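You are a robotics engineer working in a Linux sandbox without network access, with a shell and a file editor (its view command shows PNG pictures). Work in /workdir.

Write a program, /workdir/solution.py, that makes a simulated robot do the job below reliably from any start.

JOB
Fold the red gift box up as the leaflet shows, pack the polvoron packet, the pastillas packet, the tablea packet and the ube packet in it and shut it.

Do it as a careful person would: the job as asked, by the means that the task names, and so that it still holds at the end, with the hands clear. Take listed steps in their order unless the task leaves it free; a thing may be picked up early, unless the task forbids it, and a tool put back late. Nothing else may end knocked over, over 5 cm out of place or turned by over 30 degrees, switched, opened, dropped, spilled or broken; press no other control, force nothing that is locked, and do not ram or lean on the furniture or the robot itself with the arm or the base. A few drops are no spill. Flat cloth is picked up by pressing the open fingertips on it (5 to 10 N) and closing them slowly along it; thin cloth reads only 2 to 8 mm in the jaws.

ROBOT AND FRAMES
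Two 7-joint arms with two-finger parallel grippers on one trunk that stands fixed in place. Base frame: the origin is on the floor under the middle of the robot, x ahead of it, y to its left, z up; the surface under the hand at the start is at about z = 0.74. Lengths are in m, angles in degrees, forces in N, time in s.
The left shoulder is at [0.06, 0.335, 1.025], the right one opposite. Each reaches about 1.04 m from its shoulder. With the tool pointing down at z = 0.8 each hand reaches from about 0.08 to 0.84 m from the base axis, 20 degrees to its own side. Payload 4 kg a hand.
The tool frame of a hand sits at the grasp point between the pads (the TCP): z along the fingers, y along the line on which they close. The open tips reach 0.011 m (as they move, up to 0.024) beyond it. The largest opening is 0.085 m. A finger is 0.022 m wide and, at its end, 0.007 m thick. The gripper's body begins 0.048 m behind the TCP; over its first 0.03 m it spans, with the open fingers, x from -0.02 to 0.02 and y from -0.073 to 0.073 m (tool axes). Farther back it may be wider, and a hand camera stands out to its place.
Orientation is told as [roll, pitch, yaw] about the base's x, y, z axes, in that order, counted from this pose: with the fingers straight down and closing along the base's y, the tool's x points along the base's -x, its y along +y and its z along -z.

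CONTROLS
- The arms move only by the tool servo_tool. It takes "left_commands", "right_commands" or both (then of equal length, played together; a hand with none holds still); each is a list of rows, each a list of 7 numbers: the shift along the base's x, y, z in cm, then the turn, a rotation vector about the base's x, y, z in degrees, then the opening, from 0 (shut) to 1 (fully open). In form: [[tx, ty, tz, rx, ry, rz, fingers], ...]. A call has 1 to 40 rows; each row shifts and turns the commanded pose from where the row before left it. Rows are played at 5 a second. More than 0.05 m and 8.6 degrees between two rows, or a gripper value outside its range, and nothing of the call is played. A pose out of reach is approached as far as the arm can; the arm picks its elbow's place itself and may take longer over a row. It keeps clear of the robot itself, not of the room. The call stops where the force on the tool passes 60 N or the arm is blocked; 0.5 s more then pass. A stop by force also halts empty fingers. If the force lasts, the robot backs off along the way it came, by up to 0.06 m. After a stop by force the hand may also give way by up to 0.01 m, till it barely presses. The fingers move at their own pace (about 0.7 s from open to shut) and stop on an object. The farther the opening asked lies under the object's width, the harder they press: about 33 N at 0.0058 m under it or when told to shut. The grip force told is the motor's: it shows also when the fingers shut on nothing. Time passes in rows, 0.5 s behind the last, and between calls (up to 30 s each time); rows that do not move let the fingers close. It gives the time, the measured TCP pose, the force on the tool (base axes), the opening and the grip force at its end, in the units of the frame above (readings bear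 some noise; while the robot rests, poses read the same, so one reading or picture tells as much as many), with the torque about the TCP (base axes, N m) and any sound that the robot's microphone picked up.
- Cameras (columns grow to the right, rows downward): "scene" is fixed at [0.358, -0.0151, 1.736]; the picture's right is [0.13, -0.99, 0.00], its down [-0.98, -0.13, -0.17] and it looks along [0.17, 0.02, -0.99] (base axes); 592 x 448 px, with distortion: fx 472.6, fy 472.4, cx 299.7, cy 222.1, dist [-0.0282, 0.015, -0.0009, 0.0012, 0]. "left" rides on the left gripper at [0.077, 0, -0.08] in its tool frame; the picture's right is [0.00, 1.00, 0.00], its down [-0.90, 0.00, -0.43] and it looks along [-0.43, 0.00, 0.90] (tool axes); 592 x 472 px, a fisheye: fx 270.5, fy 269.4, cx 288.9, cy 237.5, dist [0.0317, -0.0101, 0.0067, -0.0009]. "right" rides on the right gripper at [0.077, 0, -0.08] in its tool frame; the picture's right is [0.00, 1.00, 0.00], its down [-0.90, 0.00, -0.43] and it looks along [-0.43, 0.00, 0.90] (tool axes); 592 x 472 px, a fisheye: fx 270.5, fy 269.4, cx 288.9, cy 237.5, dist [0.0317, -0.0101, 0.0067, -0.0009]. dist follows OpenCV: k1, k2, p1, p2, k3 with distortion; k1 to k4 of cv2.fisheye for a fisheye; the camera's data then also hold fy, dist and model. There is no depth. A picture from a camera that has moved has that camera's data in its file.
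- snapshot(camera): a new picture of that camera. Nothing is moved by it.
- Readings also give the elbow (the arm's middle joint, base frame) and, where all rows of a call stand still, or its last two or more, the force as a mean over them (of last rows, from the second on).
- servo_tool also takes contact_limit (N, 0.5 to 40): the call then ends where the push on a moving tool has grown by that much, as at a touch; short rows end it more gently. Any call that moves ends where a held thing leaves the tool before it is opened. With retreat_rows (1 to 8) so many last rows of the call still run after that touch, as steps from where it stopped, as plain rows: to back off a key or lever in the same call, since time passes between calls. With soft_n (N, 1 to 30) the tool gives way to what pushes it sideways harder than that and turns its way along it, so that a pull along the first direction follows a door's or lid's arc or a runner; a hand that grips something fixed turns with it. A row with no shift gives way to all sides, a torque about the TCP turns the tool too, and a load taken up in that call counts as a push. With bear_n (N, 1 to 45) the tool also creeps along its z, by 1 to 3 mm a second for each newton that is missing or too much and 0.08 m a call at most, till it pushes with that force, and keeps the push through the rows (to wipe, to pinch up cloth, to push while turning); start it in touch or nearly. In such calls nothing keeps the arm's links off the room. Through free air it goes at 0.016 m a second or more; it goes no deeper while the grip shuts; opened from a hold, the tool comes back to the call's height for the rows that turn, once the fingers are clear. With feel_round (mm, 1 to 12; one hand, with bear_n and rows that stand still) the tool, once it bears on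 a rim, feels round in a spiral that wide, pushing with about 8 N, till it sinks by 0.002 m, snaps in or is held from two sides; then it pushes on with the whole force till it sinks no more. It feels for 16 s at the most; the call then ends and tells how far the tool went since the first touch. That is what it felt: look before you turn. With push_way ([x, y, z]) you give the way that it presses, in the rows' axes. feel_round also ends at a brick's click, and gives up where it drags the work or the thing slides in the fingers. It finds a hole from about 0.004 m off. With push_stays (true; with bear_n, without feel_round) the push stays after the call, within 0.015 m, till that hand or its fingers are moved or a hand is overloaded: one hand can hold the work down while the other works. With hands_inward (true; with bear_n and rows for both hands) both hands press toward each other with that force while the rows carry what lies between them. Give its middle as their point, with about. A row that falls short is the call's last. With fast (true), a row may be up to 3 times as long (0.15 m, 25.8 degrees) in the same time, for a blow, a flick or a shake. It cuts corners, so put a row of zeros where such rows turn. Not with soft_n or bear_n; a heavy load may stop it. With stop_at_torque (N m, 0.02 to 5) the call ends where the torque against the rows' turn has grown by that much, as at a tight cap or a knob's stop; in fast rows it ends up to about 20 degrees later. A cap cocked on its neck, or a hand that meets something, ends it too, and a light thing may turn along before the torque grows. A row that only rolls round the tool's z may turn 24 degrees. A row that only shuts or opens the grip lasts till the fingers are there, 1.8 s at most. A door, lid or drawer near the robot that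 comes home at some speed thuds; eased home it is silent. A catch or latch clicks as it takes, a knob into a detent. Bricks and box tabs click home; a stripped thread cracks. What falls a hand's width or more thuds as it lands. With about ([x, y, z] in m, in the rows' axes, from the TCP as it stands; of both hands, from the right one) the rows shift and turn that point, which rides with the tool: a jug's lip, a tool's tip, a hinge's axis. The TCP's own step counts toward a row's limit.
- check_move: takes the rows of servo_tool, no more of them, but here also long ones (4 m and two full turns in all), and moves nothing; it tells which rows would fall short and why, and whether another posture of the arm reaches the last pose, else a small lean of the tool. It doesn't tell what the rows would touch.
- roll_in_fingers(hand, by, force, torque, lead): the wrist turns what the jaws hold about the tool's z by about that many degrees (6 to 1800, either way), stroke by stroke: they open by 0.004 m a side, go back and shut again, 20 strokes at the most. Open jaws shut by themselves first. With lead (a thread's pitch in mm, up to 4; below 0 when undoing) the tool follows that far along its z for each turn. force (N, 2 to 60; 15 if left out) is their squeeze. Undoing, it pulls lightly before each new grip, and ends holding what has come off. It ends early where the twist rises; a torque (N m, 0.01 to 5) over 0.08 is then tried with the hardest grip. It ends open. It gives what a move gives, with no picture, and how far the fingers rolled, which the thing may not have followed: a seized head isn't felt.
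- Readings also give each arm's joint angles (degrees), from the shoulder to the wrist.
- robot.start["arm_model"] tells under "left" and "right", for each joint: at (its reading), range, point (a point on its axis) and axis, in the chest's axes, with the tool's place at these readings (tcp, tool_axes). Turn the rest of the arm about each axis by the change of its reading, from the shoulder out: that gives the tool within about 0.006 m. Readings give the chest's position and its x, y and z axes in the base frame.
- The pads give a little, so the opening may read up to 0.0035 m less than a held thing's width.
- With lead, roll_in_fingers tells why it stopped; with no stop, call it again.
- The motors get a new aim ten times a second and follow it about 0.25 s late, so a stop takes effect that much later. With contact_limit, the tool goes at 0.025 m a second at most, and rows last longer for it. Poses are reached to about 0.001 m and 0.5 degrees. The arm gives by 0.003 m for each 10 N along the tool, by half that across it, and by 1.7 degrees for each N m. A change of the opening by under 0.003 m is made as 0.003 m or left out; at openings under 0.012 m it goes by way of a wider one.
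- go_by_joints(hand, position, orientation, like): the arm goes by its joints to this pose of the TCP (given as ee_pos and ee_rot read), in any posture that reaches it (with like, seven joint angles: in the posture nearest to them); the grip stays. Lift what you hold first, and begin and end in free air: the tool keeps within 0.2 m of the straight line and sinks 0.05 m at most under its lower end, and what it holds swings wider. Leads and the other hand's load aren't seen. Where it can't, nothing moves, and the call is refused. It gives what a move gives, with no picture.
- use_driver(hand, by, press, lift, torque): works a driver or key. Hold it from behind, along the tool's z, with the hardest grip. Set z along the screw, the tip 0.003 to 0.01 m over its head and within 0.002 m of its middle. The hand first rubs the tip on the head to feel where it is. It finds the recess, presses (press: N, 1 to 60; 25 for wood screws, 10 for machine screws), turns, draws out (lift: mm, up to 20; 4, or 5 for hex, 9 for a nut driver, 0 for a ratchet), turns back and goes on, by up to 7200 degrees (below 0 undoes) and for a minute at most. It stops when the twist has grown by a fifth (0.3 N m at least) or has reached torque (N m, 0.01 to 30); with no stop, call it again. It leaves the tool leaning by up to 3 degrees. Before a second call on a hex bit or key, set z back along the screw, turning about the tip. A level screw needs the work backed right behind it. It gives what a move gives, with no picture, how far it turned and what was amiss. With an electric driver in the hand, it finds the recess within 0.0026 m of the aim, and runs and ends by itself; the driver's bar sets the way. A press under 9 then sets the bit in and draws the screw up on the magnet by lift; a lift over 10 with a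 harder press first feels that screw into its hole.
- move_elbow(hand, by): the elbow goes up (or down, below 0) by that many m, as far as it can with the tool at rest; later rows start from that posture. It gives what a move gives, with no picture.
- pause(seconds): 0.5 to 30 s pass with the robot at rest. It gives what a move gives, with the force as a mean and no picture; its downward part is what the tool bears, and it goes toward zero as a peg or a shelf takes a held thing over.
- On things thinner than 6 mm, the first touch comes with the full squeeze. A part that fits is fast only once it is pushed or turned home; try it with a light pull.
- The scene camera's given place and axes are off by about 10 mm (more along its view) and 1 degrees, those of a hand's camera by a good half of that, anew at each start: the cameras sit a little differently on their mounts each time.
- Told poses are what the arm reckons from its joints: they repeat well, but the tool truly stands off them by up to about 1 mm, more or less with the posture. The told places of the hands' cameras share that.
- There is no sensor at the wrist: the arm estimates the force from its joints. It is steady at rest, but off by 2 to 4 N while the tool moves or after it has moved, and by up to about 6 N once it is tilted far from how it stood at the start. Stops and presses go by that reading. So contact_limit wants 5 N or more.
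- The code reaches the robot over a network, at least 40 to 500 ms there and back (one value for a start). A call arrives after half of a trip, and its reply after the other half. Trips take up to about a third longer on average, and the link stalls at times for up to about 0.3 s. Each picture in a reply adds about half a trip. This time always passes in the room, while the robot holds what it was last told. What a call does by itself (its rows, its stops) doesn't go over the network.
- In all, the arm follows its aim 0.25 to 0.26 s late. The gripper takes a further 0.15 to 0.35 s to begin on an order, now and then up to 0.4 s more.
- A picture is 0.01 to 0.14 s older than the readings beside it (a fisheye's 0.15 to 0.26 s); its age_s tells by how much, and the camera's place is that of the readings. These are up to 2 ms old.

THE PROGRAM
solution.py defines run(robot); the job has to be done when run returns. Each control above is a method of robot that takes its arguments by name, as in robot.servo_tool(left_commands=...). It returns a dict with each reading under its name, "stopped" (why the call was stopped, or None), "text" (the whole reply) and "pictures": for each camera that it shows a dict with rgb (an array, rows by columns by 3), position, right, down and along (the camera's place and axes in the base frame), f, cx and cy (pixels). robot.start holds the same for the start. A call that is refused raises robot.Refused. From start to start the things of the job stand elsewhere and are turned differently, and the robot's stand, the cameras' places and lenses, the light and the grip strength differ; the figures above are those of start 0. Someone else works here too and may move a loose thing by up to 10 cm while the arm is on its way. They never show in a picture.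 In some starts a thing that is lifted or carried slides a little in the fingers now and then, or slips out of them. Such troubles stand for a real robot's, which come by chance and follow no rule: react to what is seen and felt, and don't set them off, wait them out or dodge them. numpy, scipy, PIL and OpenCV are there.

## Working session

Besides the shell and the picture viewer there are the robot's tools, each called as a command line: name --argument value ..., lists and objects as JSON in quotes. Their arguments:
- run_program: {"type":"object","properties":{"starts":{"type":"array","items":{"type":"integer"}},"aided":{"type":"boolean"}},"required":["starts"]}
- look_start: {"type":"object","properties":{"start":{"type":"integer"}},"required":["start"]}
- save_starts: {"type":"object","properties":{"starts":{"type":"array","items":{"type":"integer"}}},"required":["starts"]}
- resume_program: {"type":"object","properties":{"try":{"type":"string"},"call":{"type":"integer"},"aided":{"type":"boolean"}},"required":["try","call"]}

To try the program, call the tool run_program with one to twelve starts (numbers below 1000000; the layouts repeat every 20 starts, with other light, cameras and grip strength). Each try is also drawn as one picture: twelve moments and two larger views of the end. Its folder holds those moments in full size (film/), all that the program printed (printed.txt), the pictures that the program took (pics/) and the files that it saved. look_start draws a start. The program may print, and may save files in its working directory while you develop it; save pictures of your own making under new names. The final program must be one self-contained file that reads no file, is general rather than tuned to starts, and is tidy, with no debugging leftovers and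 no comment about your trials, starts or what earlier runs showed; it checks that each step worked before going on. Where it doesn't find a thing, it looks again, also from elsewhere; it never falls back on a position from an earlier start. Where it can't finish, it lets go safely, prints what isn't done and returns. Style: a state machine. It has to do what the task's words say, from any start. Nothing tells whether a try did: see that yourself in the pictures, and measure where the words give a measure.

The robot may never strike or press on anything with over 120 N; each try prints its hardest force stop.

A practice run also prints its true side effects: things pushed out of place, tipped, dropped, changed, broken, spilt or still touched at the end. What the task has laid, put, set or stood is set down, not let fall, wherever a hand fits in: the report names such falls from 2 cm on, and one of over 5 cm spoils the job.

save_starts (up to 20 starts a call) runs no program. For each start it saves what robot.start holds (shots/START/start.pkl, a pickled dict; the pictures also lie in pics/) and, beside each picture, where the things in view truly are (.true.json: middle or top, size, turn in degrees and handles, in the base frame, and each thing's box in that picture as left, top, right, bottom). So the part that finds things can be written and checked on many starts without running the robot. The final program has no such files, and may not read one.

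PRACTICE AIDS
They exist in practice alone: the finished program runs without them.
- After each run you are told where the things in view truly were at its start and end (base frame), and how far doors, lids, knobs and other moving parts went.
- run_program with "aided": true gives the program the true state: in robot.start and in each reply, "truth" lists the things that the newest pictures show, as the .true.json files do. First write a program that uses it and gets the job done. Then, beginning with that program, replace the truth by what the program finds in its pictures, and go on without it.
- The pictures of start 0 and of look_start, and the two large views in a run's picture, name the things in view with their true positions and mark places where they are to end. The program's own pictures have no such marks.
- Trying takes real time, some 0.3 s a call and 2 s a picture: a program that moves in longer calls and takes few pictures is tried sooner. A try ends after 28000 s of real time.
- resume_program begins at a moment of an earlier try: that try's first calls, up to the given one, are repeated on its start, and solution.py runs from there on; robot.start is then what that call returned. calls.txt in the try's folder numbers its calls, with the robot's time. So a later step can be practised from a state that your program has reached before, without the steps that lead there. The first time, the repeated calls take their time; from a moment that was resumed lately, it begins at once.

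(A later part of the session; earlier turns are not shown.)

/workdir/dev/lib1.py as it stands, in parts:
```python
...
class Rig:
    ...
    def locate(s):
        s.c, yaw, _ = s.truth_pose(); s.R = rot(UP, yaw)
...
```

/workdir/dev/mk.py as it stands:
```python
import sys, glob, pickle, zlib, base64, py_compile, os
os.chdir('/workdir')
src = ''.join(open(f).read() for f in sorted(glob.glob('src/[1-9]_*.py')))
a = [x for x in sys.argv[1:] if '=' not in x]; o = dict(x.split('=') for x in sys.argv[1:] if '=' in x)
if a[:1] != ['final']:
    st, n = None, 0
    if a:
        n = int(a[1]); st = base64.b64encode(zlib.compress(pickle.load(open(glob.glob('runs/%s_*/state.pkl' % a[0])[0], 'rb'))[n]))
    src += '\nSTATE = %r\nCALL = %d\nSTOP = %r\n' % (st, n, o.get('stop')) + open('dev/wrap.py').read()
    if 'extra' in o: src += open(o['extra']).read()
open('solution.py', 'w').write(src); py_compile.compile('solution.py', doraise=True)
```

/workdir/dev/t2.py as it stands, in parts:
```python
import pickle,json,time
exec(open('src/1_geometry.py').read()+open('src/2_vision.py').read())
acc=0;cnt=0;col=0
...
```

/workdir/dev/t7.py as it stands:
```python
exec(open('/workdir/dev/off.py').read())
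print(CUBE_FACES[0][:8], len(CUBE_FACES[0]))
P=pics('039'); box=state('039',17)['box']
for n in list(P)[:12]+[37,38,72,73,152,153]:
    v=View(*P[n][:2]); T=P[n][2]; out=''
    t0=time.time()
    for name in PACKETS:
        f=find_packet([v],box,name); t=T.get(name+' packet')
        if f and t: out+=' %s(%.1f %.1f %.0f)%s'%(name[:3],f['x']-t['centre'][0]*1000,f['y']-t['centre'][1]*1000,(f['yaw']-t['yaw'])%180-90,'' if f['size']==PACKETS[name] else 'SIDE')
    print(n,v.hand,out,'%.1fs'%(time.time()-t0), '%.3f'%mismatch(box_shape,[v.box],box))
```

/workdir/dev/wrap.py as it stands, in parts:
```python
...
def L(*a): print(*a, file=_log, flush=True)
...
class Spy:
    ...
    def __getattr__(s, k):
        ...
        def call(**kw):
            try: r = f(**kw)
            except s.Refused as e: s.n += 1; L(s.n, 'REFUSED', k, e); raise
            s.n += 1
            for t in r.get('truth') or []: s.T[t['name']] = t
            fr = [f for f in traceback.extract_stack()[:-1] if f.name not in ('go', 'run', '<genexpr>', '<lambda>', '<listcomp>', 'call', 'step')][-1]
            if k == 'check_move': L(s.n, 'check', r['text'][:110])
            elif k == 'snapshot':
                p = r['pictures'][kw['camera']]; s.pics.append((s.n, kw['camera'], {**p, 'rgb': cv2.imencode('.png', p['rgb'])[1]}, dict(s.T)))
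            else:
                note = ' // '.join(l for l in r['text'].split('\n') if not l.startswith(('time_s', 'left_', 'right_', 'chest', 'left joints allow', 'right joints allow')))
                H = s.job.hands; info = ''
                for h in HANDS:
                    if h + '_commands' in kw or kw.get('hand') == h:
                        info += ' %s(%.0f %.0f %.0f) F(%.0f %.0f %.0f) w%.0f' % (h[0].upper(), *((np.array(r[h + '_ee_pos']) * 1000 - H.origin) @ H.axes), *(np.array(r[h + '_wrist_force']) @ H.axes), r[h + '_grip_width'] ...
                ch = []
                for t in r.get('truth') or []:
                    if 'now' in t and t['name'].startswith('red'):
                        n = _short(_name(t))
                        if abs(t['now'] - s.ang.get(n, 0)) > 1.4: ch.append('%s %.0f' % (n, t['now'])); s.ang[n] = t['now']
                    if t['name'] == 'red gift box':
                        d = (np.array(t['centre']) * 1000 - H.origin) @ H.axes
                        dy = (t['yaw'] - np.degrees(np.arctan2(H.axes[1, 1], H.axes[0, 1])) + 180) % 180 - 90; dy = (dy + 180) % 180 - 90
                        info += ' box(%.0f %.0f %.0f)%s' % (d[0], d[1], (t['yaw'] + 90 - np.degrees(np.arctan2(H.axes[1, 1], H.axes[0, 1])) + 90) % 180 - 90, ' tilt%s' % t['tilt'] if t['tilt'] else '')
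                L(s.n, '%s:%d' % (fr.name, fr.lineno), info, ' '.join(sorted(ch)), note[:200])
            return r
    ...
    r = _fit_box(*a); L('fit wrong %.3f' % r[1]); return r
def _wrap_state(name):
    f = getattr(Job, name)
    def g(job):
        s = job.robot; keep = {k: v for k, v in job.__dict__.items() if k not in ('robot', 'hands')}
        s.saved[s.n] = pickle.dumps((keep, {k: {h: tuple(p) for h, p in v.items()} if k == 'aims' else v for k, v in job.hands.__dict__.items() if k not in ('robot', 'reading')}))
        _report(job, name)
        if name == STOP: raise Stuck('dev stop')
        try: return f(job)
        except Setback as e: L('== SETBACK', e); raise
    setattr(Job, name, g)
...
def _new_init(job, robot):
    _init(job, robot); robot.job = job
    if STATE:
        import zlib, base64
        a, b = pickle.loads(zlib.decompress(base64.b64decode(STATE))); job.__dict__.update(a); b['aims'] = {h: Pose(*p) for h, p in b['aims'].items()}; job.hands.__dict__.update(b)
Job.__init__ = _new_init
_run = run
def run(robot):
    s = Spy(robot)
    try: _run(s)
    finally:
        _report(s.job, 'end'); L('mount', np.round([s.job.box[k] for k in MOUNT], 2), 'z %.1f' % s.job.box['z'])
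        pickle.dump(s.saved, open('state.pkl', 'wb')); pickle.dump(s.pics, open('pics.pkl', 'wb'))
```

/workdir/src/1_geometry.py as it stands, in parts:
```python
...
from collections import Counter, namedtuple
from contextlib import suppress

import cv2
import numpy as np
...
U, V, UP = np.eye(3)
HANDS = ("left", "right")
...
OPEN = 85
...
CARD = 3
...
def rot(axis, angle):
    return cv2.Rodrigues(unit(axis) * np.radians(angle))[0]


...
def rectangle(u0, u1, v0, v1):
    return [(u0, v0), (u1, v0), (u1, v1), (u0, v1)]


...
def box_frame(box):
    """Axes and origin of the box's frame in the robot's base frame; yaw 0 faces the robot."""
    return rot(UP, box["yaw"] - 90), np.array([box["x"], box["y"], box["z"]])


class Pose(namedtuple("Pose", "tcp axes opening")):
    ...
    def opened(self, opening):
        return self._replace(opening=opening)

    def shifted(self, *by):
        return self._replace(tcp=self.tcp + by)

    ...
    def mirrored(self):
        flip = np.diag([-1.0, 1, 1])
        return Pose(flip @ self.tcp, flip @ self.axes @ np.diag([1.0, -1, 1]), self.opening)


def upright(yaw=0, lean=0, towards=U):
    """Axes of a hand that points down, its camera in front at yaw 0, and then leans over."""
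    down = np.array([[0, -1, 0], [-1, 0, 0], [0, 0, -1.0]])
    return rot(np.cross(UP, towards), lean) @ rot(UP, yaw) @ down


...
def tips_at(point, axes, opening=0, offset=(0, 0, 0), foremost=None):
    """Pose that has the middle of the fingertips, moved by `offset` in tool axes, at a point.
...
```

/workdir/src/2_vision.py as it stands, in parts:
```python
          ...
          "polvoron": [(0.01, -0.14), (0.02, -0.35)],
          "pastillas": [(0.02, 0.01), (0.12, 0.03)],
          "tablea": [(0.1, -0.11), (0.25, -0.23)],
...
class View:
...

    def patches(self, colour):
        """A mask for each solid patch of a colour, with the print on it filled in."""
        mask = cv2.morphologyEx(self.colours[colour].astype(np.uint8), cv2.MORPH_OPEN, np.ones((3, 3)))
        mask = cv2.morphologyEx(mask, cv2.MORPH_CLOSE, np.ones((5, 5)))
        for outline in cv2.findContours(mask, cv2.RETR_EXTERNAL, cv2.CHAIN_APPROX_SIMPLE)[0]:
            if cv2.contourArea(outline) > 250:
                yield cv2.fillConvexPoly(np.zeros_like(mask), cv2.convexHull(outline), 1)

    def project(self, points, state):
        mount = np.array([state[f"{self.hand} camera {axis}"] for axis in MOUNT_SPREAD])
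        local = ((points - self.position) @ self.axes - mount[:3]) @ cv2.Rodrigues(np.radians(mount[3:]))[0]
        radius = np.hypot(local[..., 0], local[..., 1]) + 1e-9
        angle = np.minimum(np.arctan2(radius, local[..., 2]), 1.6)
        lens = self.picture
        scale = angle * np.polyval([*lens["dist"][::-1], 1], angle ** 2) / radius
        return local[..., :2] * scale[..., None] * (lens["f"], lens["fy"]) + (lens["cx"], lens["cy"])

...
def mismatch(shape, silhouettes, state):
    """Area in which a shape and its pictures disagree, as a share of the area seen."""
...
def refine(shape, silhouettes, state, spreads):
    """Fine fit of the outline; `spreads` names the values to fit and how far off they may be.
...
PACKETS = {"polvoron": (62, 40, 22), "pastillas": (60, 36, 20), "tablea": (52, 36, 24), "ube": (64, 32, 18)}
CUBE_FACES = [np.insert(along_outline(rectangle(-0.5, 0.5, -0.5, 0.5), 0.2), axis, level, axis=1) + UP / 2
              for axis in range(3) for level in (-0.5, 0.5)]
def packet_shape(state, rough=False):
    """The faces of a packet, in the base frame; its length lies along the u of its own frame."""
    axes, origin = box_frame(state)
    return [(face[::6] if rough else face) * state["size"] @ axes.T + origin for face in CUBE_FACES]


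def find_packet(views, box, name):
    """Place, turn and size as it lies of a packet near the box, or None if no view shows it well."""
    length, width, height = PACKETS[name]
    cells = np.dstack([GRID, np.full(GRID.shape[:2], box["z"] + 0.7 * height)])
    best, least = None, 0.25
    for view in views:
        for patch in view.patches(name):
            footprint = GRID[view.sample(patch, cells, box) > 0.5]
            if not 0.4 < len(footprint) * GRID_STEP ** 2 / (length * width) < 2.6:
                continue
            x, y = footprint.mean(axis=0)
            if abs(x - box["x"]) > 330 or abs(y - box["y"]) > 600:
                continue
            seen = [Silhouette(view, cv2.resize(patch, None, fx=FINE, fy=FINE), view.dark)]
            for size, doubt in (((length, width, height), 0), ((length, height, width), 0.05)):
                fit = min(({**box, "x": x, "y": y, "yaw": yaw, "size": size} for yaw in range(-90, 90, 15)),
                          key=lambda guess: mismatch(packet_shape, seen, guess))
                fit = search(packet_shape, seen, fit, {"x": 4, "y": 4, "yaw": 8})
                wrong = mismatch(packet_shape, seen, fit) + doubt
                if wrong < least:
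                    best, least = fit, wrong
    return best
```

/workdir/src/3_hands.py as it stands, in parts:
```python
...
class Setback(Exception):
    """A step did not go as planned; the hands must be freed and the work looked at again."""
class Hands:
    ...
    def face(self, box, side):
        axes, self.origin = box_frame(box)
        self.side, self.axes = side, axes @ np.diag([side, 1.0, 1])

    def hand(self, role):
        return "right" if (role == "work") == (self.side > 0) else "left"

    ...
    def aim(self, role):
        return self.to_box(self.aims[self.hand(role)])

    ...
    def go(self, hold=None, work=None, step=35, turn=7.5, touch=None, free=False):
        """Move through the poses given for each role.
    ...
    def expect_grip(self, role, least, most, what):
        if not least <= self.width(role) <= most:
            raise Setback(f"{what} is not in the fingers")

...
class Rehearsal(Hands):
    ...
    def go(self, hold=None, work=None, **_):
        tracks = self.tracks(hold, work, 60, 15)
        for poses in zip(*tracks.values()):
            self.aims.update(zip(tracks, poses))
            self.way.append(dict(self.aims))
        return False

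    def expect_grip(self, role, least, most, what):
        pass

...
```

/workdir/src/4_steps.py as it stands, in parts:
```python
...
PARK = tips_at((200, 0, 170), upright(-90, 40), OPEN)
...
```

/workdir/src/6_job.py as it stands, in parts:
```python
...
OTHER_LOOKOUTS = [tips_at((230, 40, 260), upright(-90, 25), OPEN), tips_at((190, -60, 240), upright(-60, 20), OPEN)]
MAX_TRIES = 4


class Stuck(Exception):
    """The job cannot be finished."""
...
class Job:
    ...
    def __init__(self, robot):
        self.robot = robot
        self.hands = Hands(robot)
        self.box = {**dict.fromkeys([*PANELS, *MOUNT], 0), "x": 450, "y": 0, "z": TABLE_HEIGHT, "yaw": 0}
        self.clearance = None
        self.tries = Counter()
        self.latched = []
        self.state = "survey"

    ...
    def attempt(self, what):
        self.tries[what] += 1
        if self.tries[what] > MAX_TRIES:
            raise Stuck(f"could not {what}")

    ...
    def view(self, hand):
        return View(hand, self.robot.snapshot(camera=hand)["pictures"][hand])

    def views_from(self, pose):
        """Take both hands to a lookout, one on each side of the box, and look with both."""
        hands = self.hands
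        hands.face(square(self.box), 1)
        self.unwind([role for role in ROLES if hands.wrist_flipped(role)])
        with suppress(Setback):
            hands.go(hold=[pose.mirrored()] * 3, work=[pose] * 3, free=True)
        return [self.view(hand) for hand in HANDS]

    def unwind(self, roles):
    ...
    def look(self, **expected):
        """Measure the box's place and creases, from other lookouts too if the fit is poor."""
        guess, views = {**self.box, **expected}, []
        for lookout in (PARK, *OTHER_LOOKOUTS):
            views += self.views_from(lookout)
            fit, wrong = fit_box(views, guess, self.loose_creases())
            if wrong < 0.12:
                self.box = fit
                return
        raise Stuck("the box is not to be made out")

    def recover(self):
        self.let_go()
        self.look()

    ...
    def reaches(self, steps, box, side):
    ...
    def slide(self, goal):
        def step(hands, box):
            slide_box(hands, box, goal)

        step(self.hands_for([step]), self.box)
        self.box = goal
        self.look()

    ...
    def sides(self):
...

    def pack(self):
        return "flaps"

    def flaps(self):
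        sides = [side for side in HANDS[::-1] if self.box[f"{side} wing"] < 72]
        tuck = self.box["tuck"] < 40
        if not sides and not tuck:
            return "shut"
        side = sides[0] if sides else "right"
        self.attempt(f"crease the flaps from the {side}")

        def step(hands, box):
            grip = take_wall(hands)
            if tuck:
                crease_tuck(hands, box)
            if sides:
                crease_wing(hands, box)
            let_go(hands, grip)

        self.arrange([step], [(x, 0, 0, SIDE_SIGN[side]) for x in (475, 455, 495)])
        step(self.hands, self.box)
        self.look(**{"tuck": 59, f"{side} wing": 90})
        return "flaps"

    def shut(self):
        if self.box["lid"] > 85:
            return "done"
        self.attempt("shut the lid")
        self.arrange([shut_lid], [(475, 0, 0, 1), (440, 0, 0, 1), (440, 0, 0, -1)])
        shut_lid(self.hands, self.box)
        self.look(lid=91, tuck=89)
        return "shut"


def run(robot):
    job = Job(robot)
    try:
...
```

View /workdir/dev/a.png

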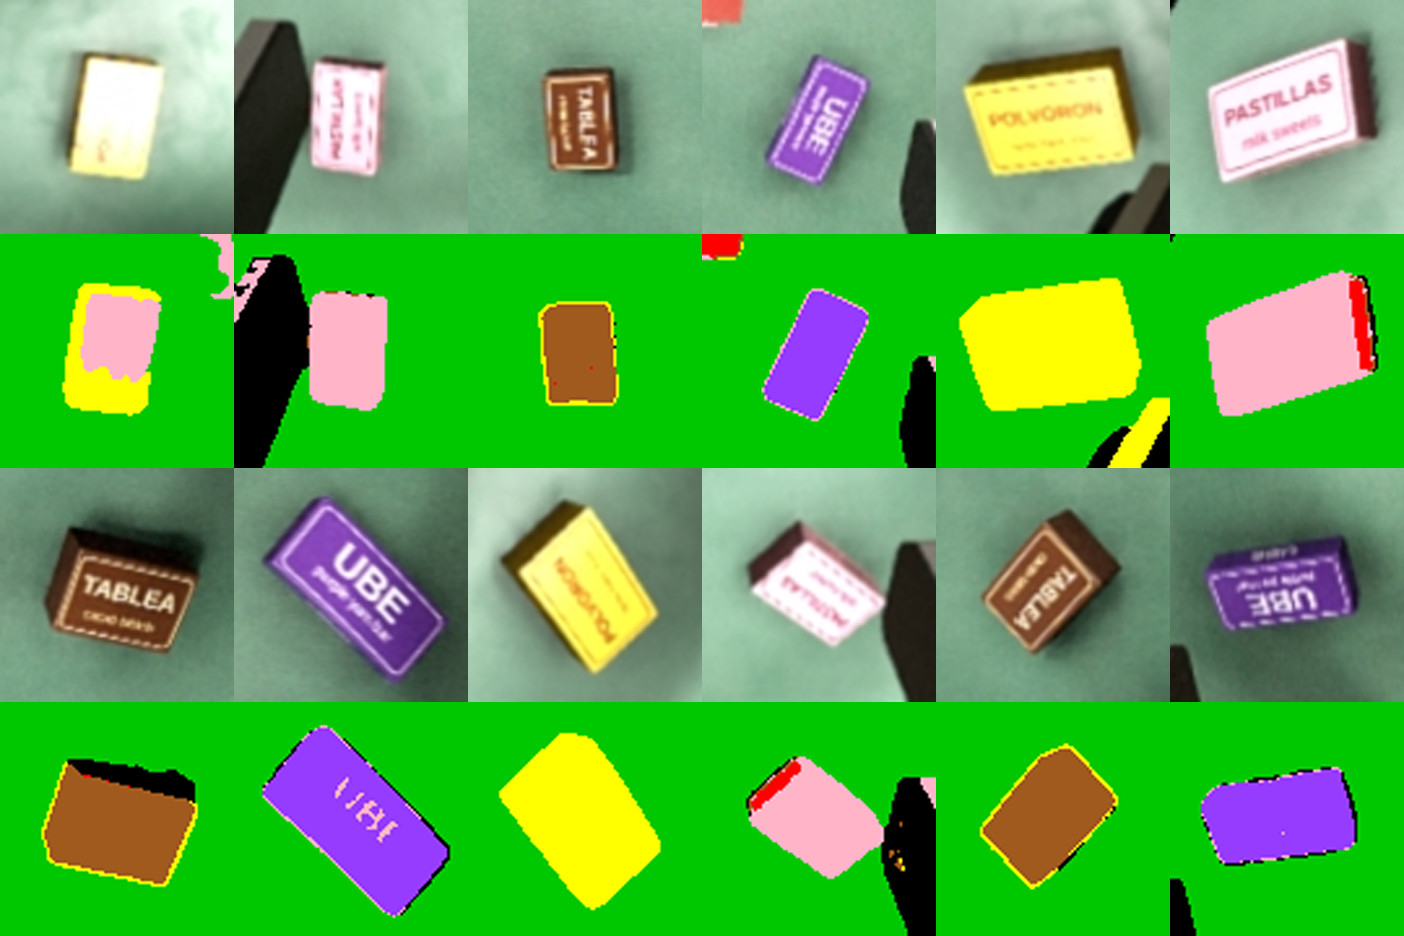

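```bash
cd /workdir && python3 - <<'E'
s=open('src/2_vision.py').read()
s=s.replace('"pastillas": [(0.02, 0.01), (0.12, 0.03)]','"pastillas": [(0.02, 0.01), (0.12, 0.03), (0.22, 0.04)]')
a=s.index('    def patches(self'); b=s.index('    def project(self')
s=s[:a]+'''    def patches(self, colour):
        """A mask for each patch of a colour that lies on the table or in the box, its print filled in."""
        mask = cv2.morphologyEx(self.colours[colour].astype(np.uint8), cv2.MORPH_OPEN, np.ones((3, 3)))
        mask = cv2.morphologyEx(mask, cv2.MORPH_CLOSE, np.ones((5, 5)))
        table = self.colours["table"]
        for outline in cv2.findContours(mask, cv2.RETR_EXTERNAL, cv2.CHAIN_APPROX_SIMPLE)[0]:
            if cv2.contourArea(outline) > 250:
                patch = cv2.fillConvexPoly(np.zeros_like(mask), cv2.convexHull(outline), 1)
                ring = cv2.dilate(patch, np.ones((17, 17))) > cv2.dilate(patch, np.ones((7, 7)))
                if (table | self.box.inside)[ring].mean() > 0.6:
                    yield cv2.dilate(patch, np.ones((3, 3))) & ~table | patch

'''+s[b:]
s=s.replace('''                wrong = mismatch(packet_shape, seen, fit) + doubt
''','''                fit = refine(packet_shape, seen, fit, {"x": 4, "y": 4, "yaw": 8})[0]
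                wrong = mismatch(packet_shape, seen, fit) + doubt
''')
s=s.replace("rectangle(-0.5, 0.5, -0.5, 0.5), 0.2)","rectangle(-0.5, 0.5, -0.5, 0.5), 0.13)").replace("face[::6]","face[::8]")
open('src/2_vision.py','w').write(s)
E
python3 dev/t7.py
```

```text
[[-0.5  -0.5   0.  ]
 [-0.5  -0.38  0.  ]
 [-0.5  -0.25  0.  ]
 [-0.5  -0.12  0.  ]
 [-0.5   0.    0.  ]
 [-0.5   0.12  0.  ]
 [-0.5   0.25  0.  ]
 [-0.5   0.38  0.  ]] 32
4 left  pol(2.8 -1.9 -1) pas(0.9 -0.0 0) 0.4s 0.013
5 right  tab(-1.7 -1.5 -1) ube(-0.6 -1.6 1) 0.2s 0.011
7 left  pol(2.1 -2.2 0) pas(1.6 -0.7 1) tab(-2.3 -1.2 -4) ube(-1.6 -3.8 0) 0.4s 0.011
8 right  pol(2.2 -4.6 -2) tab(-2.4 -2.6 -0) ube(-0.7 -3.3 -1) 0.4s 0.015
10 left  pol(1.0 0.6 -3) pas(2.7 4.4 1) 0.2s 0.009
11 right  tab(-2.0 -2.0 -2) ube(-0.0 -3.1 -2) 0.2s 0.010
13 left  pol(1.5 0.7 -3) pas(1.2 2.1 0) 0.2s 0.011
14 right  tab(-1.4 -1.1 0) ube(-1.0 -2.2 1) 0.2s 0.009
16 left  pol(1.8 -2.5 -0) tab(-0.0 -0.4 1) ube(-0.2 -4.2 0) 0.3s 0.013
17 right  pol(1.5 1.2 -1) tab(-1.9 -1.6 -1) ube(-0.6 -2.0 0) 0.4s 0.013
20 left  pol(0.1 -1.1 1) pas(-0.0 0.4 -1) tab(3.7 -4.7 6) 0.3s 0.049
21 right  pol(0.6 -0.2 -2) pas(2.6 10.4 -3) tab(-2.7 -3.6 0) ube(-1.4 -4.9 0) 0.4s 0.033
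37 left  pol(1.7 -2.2 -0) tab(0.0 -1.7 -0) ube(0.1 -4.8 0) 0.3s 0.112
38 right  pol(1.4 0.8 -2) tab(-2.1 -1.7 -0) ube(-0.9 -2.0 -1) 0.5s 0.066
72 left  pol(1.0 -1.9 -2) tab(0.3 -3.4 2) ube(0.4 -6.9 -2) 0.3s 0.399
73 right  pol(1.7 -0.9 -3) 0.1s 0.466
152 left  ube(-0.1 -4.2 -3) 0.1s 0.915
153 right  pol(2.0 1.7 -2) tab(-1.8 -1.4 -1) 0.2s 0.580
```

```bash
cd /workdir && cat > src/5_packets.py <<'E'
# The packets go in side by side. The gripper's knuckles keep it away from the walls, so the
# first two are let down in the middle, lying across, and are then pushed to the back; the
# other two go lengthwise in front of them. Each has its u, the hand's yaw and its last v.
BERTHS = {"polvoron": (-35, -90, 34), "pastillas": (35, -90, 36), "tablea": (-27, 0, -15), "ube": (27, 0, -16)}
GRIP_HEIGHT = 9


def place_in(box, packet):
    axes, origin = box_frame(box)
    return (box_frame(packet)[1] - origin) @ axes


def holding(packet, place, yaw, lean):
    """Pinch across a packet whose underside has its middle at a place."""
    axes = upright(yaw, lean, rot(UP, yaw) @ V)
    return tips_at(place + UP * GRIP_HEIGHT, axes, packet["size"][1]).opened(0)


def packet_grip(hands, box, packet, lean):
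    """Pinch on a packet where it lies, with the camera on the side towards the box."""
    turn = (packet["yaw"] - box["yaw"] + 90) % 180 - 90
    return holding(packet, place_in(box, packet) * (hands.side, 1, 1), hands.side * turn - 90, lean)


def hover(hands, grip):
    """Go round the lid to a place from which the camera sees what a pinch is to take."""
    above = grip.shifted(0, 0, 90).opened(OPEN)
    beside = above.shifted(0, min(0, -above.tcp[1]), 30)
    hands.go(work=[beside, above, above, above], free=True)


def pick_up(hands, packet, grip):
    width = packet["size"][1]
    hands.go(work=[grip.shifted(0, 0, 35).opened(width + 24)], free=True)
    if hands.go(work=[grip.opened(width + 24)], touch=8):
        raise Setback("a finger came down on something")
    hands.go(work=[grip.opened(width + 8), grip, grip, grip])
    hands.expect_grip("work", width - 5, width + 3, "the packet")


def stow(hands, name, packet, grip, lean):
    """Carry a packet round the lid and over the side wall, and set it down on the floor."""
    u, yaw, v = BERTHS[name]
    u, width = u * hands.side, packet["size"][1]
    first_v = 0 if v > 0 else v - 4

    def at(*place):
        return holding(packet, np.array(place, float), yaw, lean)

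    outside = grip.tcp[0]
    way = [grip.shifted(0, 0, 75)]
    if outside > 170:
        way = [grip.shifted(0, 0, 32), grip.shifted(0, -10 - grip.tcp[1], 32), at(170, -10, 32), at(145, -10, 75)]
    hands.go(work=way + [at(u, first_v, 75)], step=25, free=True)
    hands.expect_grip("work", width - 5, width + 3, "the packet")
    stopped = hands.go(work=[at(u, first_v, CARD + 3), at(u, min(v, 0), CARD + 2), at(u, min(v, 0), CARD - 1)], touch=8)
    height = hands.aim("work").tcp[2] - at(0, 0, CARD).tcp[2]
    if stopped and height > 35:
        hands.go(work=[at(u, first_v, 75), *way[::-1], grip], step=25)
        raise Setback("the way into the box is blocked")
    loose = hands.aim("work").opened(width + 7)
    hands.go(work=[loose] * 4 + [loose.shifted(0, 0, 30)], step=15)
    if v > 0 and height < 8:
        push_back(hands, u, -width / 2, v - width / 2)
    hands.go(work=[hands.aim("work").shifted(0, 0, 90)])


def push_back(hands, u, start, end):
    """Push a packet whose front face is at v = `start` along the floor with the fingers' sides."""
    def behind(v, z):
        return tips_at((u, v - 11, z), upright(), 20)

    hands.go(work=[behind(start - 4, 60), behind(start - 4, 32)], free=True)
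    if hands.go(work=[behind(start - 4, CARD + 6)], touch=8):
        raise Setback("a finger came down on something")
    hands.go(work=[behind(end, CARD + 6), behind(end, CARD + 6), behind(end - 5, CARD + 6)], step=6)


E
python3 - <<'E'
s=open('/workdir/src/6_job.py').read()
s=s.replace('''MAX_TRIES = 4
''','''PACKET_LOOKOUTS = [tips_at((260, -10, 220), upright(-90), OPEN), tips_at((300, -70, 200), upright(-40), OPEN),
                   tips_at((90, -40, 200), upright(-90, 15), OPEN), tips_at((250, 30, 300), upright(-130), OPEN)]
CLEAR_OF_LID = 235
MAX_TRIES = 4
''')
s=s.replace('''        self.latched = []
''','''        self.latched, self.packed, self.views = [], [], []
''')
s=s.replace('''                self.box = fit
                return
''','''                self.box, self.views = fit, views
                return
''')
s=s.replace('''    def recover(self):''','''    def locate(self, name):
        """Find a packet in the last look, or else from other lookouts."""
        for views in chain([self.views], map(self.views_from, PACKET_LOOKOUTS)):
            packet = find_packet(views, self.box, name)
            if packet:
                return packet
        raise Stuck(f"the {name} packet is not to be found")

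    def recover(self):''')
s=s.replace('''    def pack(self):
        return "flaps"
''','''    def pack(self):
        name = next((name for name in PACKETS if name not in self.packed), None)
        if name is None:
            return "flaps"
        hands, box, packet = self.hands, self.box, self.locate(name)
        u, v, _ = place_in(box, packet)
        if abs(u) < 80 and abs(v) < 55:
            self.packed.append(name)
            return "pack"
        self.attempt(f"pack the {name} packet")
        side = 1 if u > 0 else -1
        if v > 20 and abs(u) < CLEAR_OF_LID:
            self.slide({**box, "y": box["y"] + side * (CLEAR_OF_LID + 15 - abs(u))})
            return "pack"

        def rehearse(lean):
            def step(hands, box):
                grip = packet_grip(hands, box, packet, lean)
                hover(hands, grip)
                pick_up(hands, packet, grip)
                stow(hands, name, packet, grip, lean)
            return self.reaches([step], box, side)

        self.go_to(PARK)
        lean = next(filter(rehearse, (0, -20, 12)), 0)
        hands.face(box, side)
        hover(hands, packet_grip(hands, box, packet, lean).shifted(0, -70 * (1 - self.tries[f"pack the {name} packet"] % 2), 0))
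        packet = find_packet([self.view(hands.hand("work"))], box, name)
        if packet is None or np.linalg.norm(place_in(box, packet)[:2] - (u, v)) > 25:
            raise Setback(f"the {name} packet is not where it was")
        grip = packet_grip(hands, box, packet, lean)
        pick_up(hands, packet, grip)
        stow(hands, name, packet, grip, lean)
        self.look()
        return "pack"
''')
s=s.replace('''    def views_from(self, pose):
        """Take both hands to a lookout, one on each side of the box, and look with both."""
''','''    def views_from(self, pose):
        self.go_to(pose)
        return [self.view(hand) for hand in HANDS]

    def go_to(self, pose):
        """Take the hands to a lookout, one on each side of the box."""
''')
s=s.replace('''            hands.go(hold=[pose.mirrored()] * 3, work=[pose] * 3, free=True)
        return [self.view(hand) for hand in HANDS]
''','''            hands.go(hold=[pose.mirrored()] * 3, work=[pose] * 3, free=True)
''')
open('/workdir/src/6_job.py','w').write(s)
s=open('/workdir/src/1_geometry.py').read()
s=s.replace("from contextlib import suppress\n","from contextlib import suppress\nfrom itertools import chain\n")
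open('/workdir/src/1_geometry.py','w').write(s)
s=open('/workdir/dev/wrap.py').read()
s=s.replace("if k not in ('robot', 'hands')}","if k not in ('robot', 'hands', 'views')}")
s=s.replace('''                    if t['name'] == 'red gift box':''','''                    if t['name'].endswith('packet'):
                        d = (np.array(t['centre']) * 1000 - H.origin) @ H.axes; n = t['name'][:3]; c = np.array([*t['centre'], t['yaw'] / 1000, t['tilt'] / 1000]) * 1000
                        if n in s.ang and np.abs(c - s.ang[n]).max() > 1.5 or n not in s.ang:
                            if n in s.ang: ch.append('%s(%.0f %.0f %.0f y%.0f t%.0f)' % (n, *d, t['yaw'], t['tilt']))
                            s.ang[n] = c
                    if t['name'] == 'red gift box':''')
s=s.replace('''def _wrap_state(name):''','''_find_packet = find_packet
def find_packet(views, box, name):
    f = _find_packet(views, box, name); t = SPY.T.get(name + ' packet')
    L('find', name, f and '(%.0f %.0f %.0f) uv(%.0f %.0f) %s' % (f['x'], f['y'], f['yaw'], *place_in(box, f)[:2], f['size']), 'err(%.1f %.1f %.0f)' % (f['x'] - t['centre'][0] * 1000, f['y'] - t['centre'][1] * 1000, (f['yaw'] - t['yaw']) % 180 - 90) if f and t else '')
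    return f
def _wrap_state(name):''')
s=s.replace("    s = Spy(robot)\n","    global SPY\n    s = SPY = Spy(robot)\n")
open('/workdir/dev/wrap.py','w').write(s)
E
cd /workdir; python3 dev/mk.py 042 183 stop=flaps
```

```text
(no output)
```

resume_program --try "042_start1" --call 183 --aided true

```text
start 1: the program ran to its end; ended at 361 s after 2 calls; force stops 0; side effects: none; picture: runs/043_start1/film.png
truly, at the start (base frame, m): red gift box middle [0.476, 0.006, 0.741], turned -93.0 degrees; polvoron packet middle [0.434, 0.3, 0.751], turned -98.0 degrees; red gift box inside top [0.48, 0.006, 0.743], turned -93.0 degrees; pastillas packet middle [0.599, 0.321, 0.75], turned -95.0 degrees; tablea packet middle [0.449, -0.297, 0.752], turned -86.0 degrees; ube packet middle [0.56, -0.273, 0.749], turned -115.0 degrees; red gift box left inner wall middle [0.486, 0.2, 0.741], turned to 0.0 degrees (shut 90.0, open 0.0); red gift box left wall top middle [0.484, 0.166, 0.741], turned to 0.0 degrees (shut 90.0, open 0.0); red gift box left outer wall middle [0.482, 0.131, 0.741], turned to -0.0 degrees (shut 90.0, open 0.0); red gift box left back ear middle [0.571, 0.118, 0.741], turned to 0.0 degrees (shut 90.0, open 0.0); red gift box left front ear middle [0.393, 0.127, 0.741], turned to -0.0 degrees (shut 90.0, open 0.0); red gift box right inner wall middle [0.467, -0.188, 0.741], turned to 0.0 degrees (shut 90.0, open 0.0); red gift box right wall top middle [0.468, -0.153, 0.741], turned to 0.0 degrees (shut 90.0, open 0.0); red gift box right outer wall middle [0.47, -0.119, 0.741], turned to -0.0 degrees (shut 90.0, open 0.0); red gift box right back ear middle [0.559, -0.114, 0.741], turned to 0.0 degrees (shut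 90.0, open 0.0); red gift box left lid wing middle [0.661, 0.102, 0.741], turned to 0.0 degrees (shut 90.0, open 0.0)
truly, at the end (base frame, m): red gift box middle [0.489, 0.002, 0.741], turned -91.0 degrees; polvoron packet middle [0.434, 0.3, 0.751], turned -98.0 degrees; red gift box inside top [0.493, 0.002, 0.743], turned -91.0 degrees; pastillas packet middle [0.599, 0.321, 0.75], turned -95.0 degrees; tablea packet middle [0.449, -0.297, 0.752], turned -86.0 degrees; ube packet middle [0.56, -0.273, 0.749], turned -115.0 degrees; red gift box right lid wing middle [0.562, -0.105, 0.861], turned to -0.9 degrees (shut 90.0, open 0.0); red gift box left lid wing middle [0.567, 0.105, 0.86], turned to -1.3 degrees (shut 90.0, open 0.0); red gift box right wall top middle [0.487, -0.088, 0.805], turned to 86.3 degrees (shut 90.0, open 0.0); red gift box left wall top middle [0.491, 0.092, 0.805], turned to 87.2 degrees (shut 90.0, open 0.0); red gift box tuck flap middle [0.586, 0.0, 0.942], turned to 0.0 degrees (shut 90.0, open 0.0); red gift box right outer wall middle [0.487, -0.092, 0.773], turned to 89.6 degrees (shut 90.0, open 0.0); red gift box left outer wall middle [0.491, 0.095, 0.773], turned to 89.6 degrees (shut 90.0, open 0.0); red gift box right inner wall middle [0.487, -0.084, 0.774], turned to 93.0 degrees (shut 90.0, open 0.0); red gift box right back ear middle [0.52, -0.089, 0.772], turned to 89.5 degrees (shut 90.0, open 0.0); red gift box left inner wall middle [0.491, 0.088, 0.774], turned to 92.2 degrees (shut 90.0, open 0.0)
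truly, parts that move: red gift box left inner wall turns from 90 (shut) to 0 (open) degrees: 0 at the start, 0 to 101.6 on the way, 92.2 at the end; red gift box left wall top turns from 90 (shut) to 0 (open) degrees: 0 at the start, -0.1 to 98.7 on the way, 87.2 at the end; red gift box left outer wall turns from 90 (shut) to 0 (open) degrees: -0 at the start, -0 to 90.4 on the way, 89.6 at the end; red gift box left back ear turns from 90 (shut) to 0 (open) degrees: 0 at the start, 0 to 90 on the way, 89.5 at the end; red gift box left front ear turns from 90 (shut) to 0 (open) degrees: -0 at the start, -0 to 90 on the way, 89.5 at the end; red gift box right inner wall turns from 90 (shut) to 0 (open) degrees: 0 at the start, 0 to 109.4 on the way, 93 at the end; red gift box right wall top turns from 90 (shut) to 0 (open) degrees: 0 at the start, 0 to 95.6 on the way, 86.3 at the end; red gift box right outer wall turns from 90 (shut) to 0 (open) degrees: -0 at the start, -0 to 90.4 on the way, 89.6 at the end
Not finished: dev stop; stopped at the step 'flaps'.
```

```bash
cd /workdir && cat runs/043_start1/log.txt | cut -c1-190 | head -150
```

```text
== 183 flaps (491 0 -1.6)  Lid -13
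184 let_go:1102  R(253 0 282) F(0 1 2) w85 j93,-9,65,92 box(0 -0 -1) F 90 LBE 90 LFE 90 LI 92 LR 87 LW 90 Lid -14 
185 let_go:1102  L(-252 0 283) F(0 1 -1) w85 j93,-7,65,90 box(0 -0 -1) RBE 90 RI 93 RR 86 RW 90 
== 185 end (491 0 -1.6) err(1.7 -1.7 -0.6) Lid -13/-14
mount [ 1.71  1.15 -0.35 -0.   -0.32 -0.2   5.11 -1.05 -7.12  0.21  0.25  0.11] z 739.4
```

```bash
cd /workdir && python3 - <<'E'
s=open('dev/mk.py').read()
s=s.replace("STOP = %r\\n' % (st, n, o.get('stop'))","STOP = %r\\nGOTO = %r\\n' % (st, n, o.get('stop'), o.get('state'))")
open('dev/mk.py','w').write(s)
s=open('dev/wrap.py').read()
s=s.replace("job.hands.__dict__.update(b)\n","job.hands.__dict__.update(b)\n        job.state = GOTO or job.state\n")
open('dev/wrap.py','w').write(s)
E
python3 dev/mk.py 042 183 stop=flaps state=pack
```

```text
(no output)
```

resume_program --try "042_start1" --call 183 --aided true

```text
start 1: the program ran to its end; ended at 563 s after 110 calls; force stops 0; side effects: none; picture: runs/044_start1/film.png
truly, at the start (base frame, m): red gift box middle [0.476, 0.006, 0.741], turned -93.0 degrees; polvoron packet middle [0.434, 0.3, 0.751], turned -98.0 degrees; red gift box inside top [0.48, 0.006, 0.743], turned -93.0 degrees; pastillas packet middle [0.599, 0.321, 0.75], turned -95.0 degrees; tablea packet middle [0.449, -0.297, 0.752], turned -86.0 degrees; ube packet middle [0.56, -0.273, 0.749], turned -115.0 degrees; red gift box left inner wall middle [0.486, 0.2, 0.741], turned to 0.0 degrees (shut 90.0, open 0.0); red gift box left wall top middle [0.484, 0.166, 0.741], turned to 0.0 degrees (shut 90.0, open 0.0); red gift box left outer wall middle [0.482, 0.131, 0.741], turned to -0.0 degrees (shut 90.0, open 0.0); red gift box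 left back ear middle [0.571, 0.118, 0.741], turned to 0.0 degrees (shut 90.0, open 0.0); red gift box left front ear middle [0.393, 0.127, 0.741], turned to -0.0 degrees (shut 90.0, open 0.0); red gift box right inner wall middle [0.467, -0.188, 0.741], turned to 0.0 degrees (shut 90.0, open 0.0); red gift box right wall top middle [0.468, -0.153, 0.741], turned to 0.0 degrees (shut 90.0, open 0.0); red gift box right outer wall middle [0.47, -0.119, 0.741], turned to -0.0 degrees (shut 90.0, open 0.0); red gift box right back ear middle [0.559, -0.114, 0.741], turned to 0.0 degrees (shut 90.0, open 0.0); red gift box left lid wing middle [0.661, 0.102, 0.741], turned to 0.0 degrees (shut 90.0, open 0.0)
truly, at the end (base frame, m): red gift box middle [0.493, 0.002, 0.741], turned -92.0 degrees; polvoron packet middle [0.526, 0.035, 0.754], turned -92.0 degrees; red gift box inside top [0.497, 0.002, 0.743], turned -92.0 degrees; pastillas packet middle [0.528, -0.035, 0.753], turned -92.0 degrees; tablea packet middle [0.478, 0.028, 0.755], turned -2.0 degrees; ube packet middle [0.477, -0.026, 0.752], turned -2.0 degrees; red gift box right lid wing middle [0.565, -0.106, 0.861], turned to -0.9 degrees (shut 90.0, open 0.0); red gift box left lid wing middle [0.571, 0.105, 0.861], turned to -1.3 degrees (shut 90.0, open 0.0); red gift box left wall top middle [0.495, 0.092, 0.805], turned to 87.2 degrees (shut 90.0, open 0.0); red gift box right wall top middle [0.49, -0.088, 0.805], turned to 86.3 degrees (shut 90.0, open 0.0); red gift box tuck flap middle [0.589, -0.001, 0.942], turned to 0.0 degrees (shut 90.0, open 0.0); red gift box left outer wall middle [0.495, 0.095, 0.773], turned to 89.6 degrees (shut 90.0, open 0.0); red gift box right outer wall middle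 [0.49, -0.092, 0.773], turned to 89.6 degrees (shut 90.0, open 0.0); red gift box left inner wall middle [0.495, 0.088, 0.774], turned to 92.2 degrees (shut 90.0, open 0.0); red gift box right inner wall middle [0.49, -0.085, 0.774], turned to 93.0 degrees (shut 90.0, open 0.0); red gift box right back ear middle [0.523, -0.089, 0.772], turned to 89.5 degrees (shut 90.0, open 0.0)
truly, parts that move: red gift box left inner wall turns from 90 (shut) to 0 (open) degrees: 0 at the start, 0 to 92.2 on the way, 92.2 at the end; red gift box left wall top turns from 90 (shut) to 0 (open) degrees: 0 at the start, 0 to 87.2 on the way, 87.2 at the end; red gift box left outer wall turns from 90 (shut) to 0 (open) degrees: -0 at the start, -0 to 89.6 on the way, 89.6 at the end; red gift box left back ear turns from 90 (shut) to 0 (open) degrees: 0 at the start, 0 to 89.5 on the way, 89.5 at the end; red gift box left front ear turns from 90 (shut) to 0 (open) degrees: -0 at the start, -0 to 89.5 on the way, 89.5 at the end; red gift box right inner wall turns from 90 (shut) to 0 (open) degrees: 0 at the start, 0 to 93 on the way, 93 at the end; red gift box right wall top turns from 90 (shut) to 0 (open) degrees: 0 at the start, 0 to 86.3 on the way, 86.3 at the end; red gift box right outer wall turns from 90 (shut) to 0 (open) degrees: -0 at the start, -0 to 89.6 on the way, 89.6 at the end
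pack: the packet is not in the fingers
pack: the packet is not in the fingers
pack: the packet is not in the fingers
Not finished: dev stop; stopped at the step 'flaps'.
```

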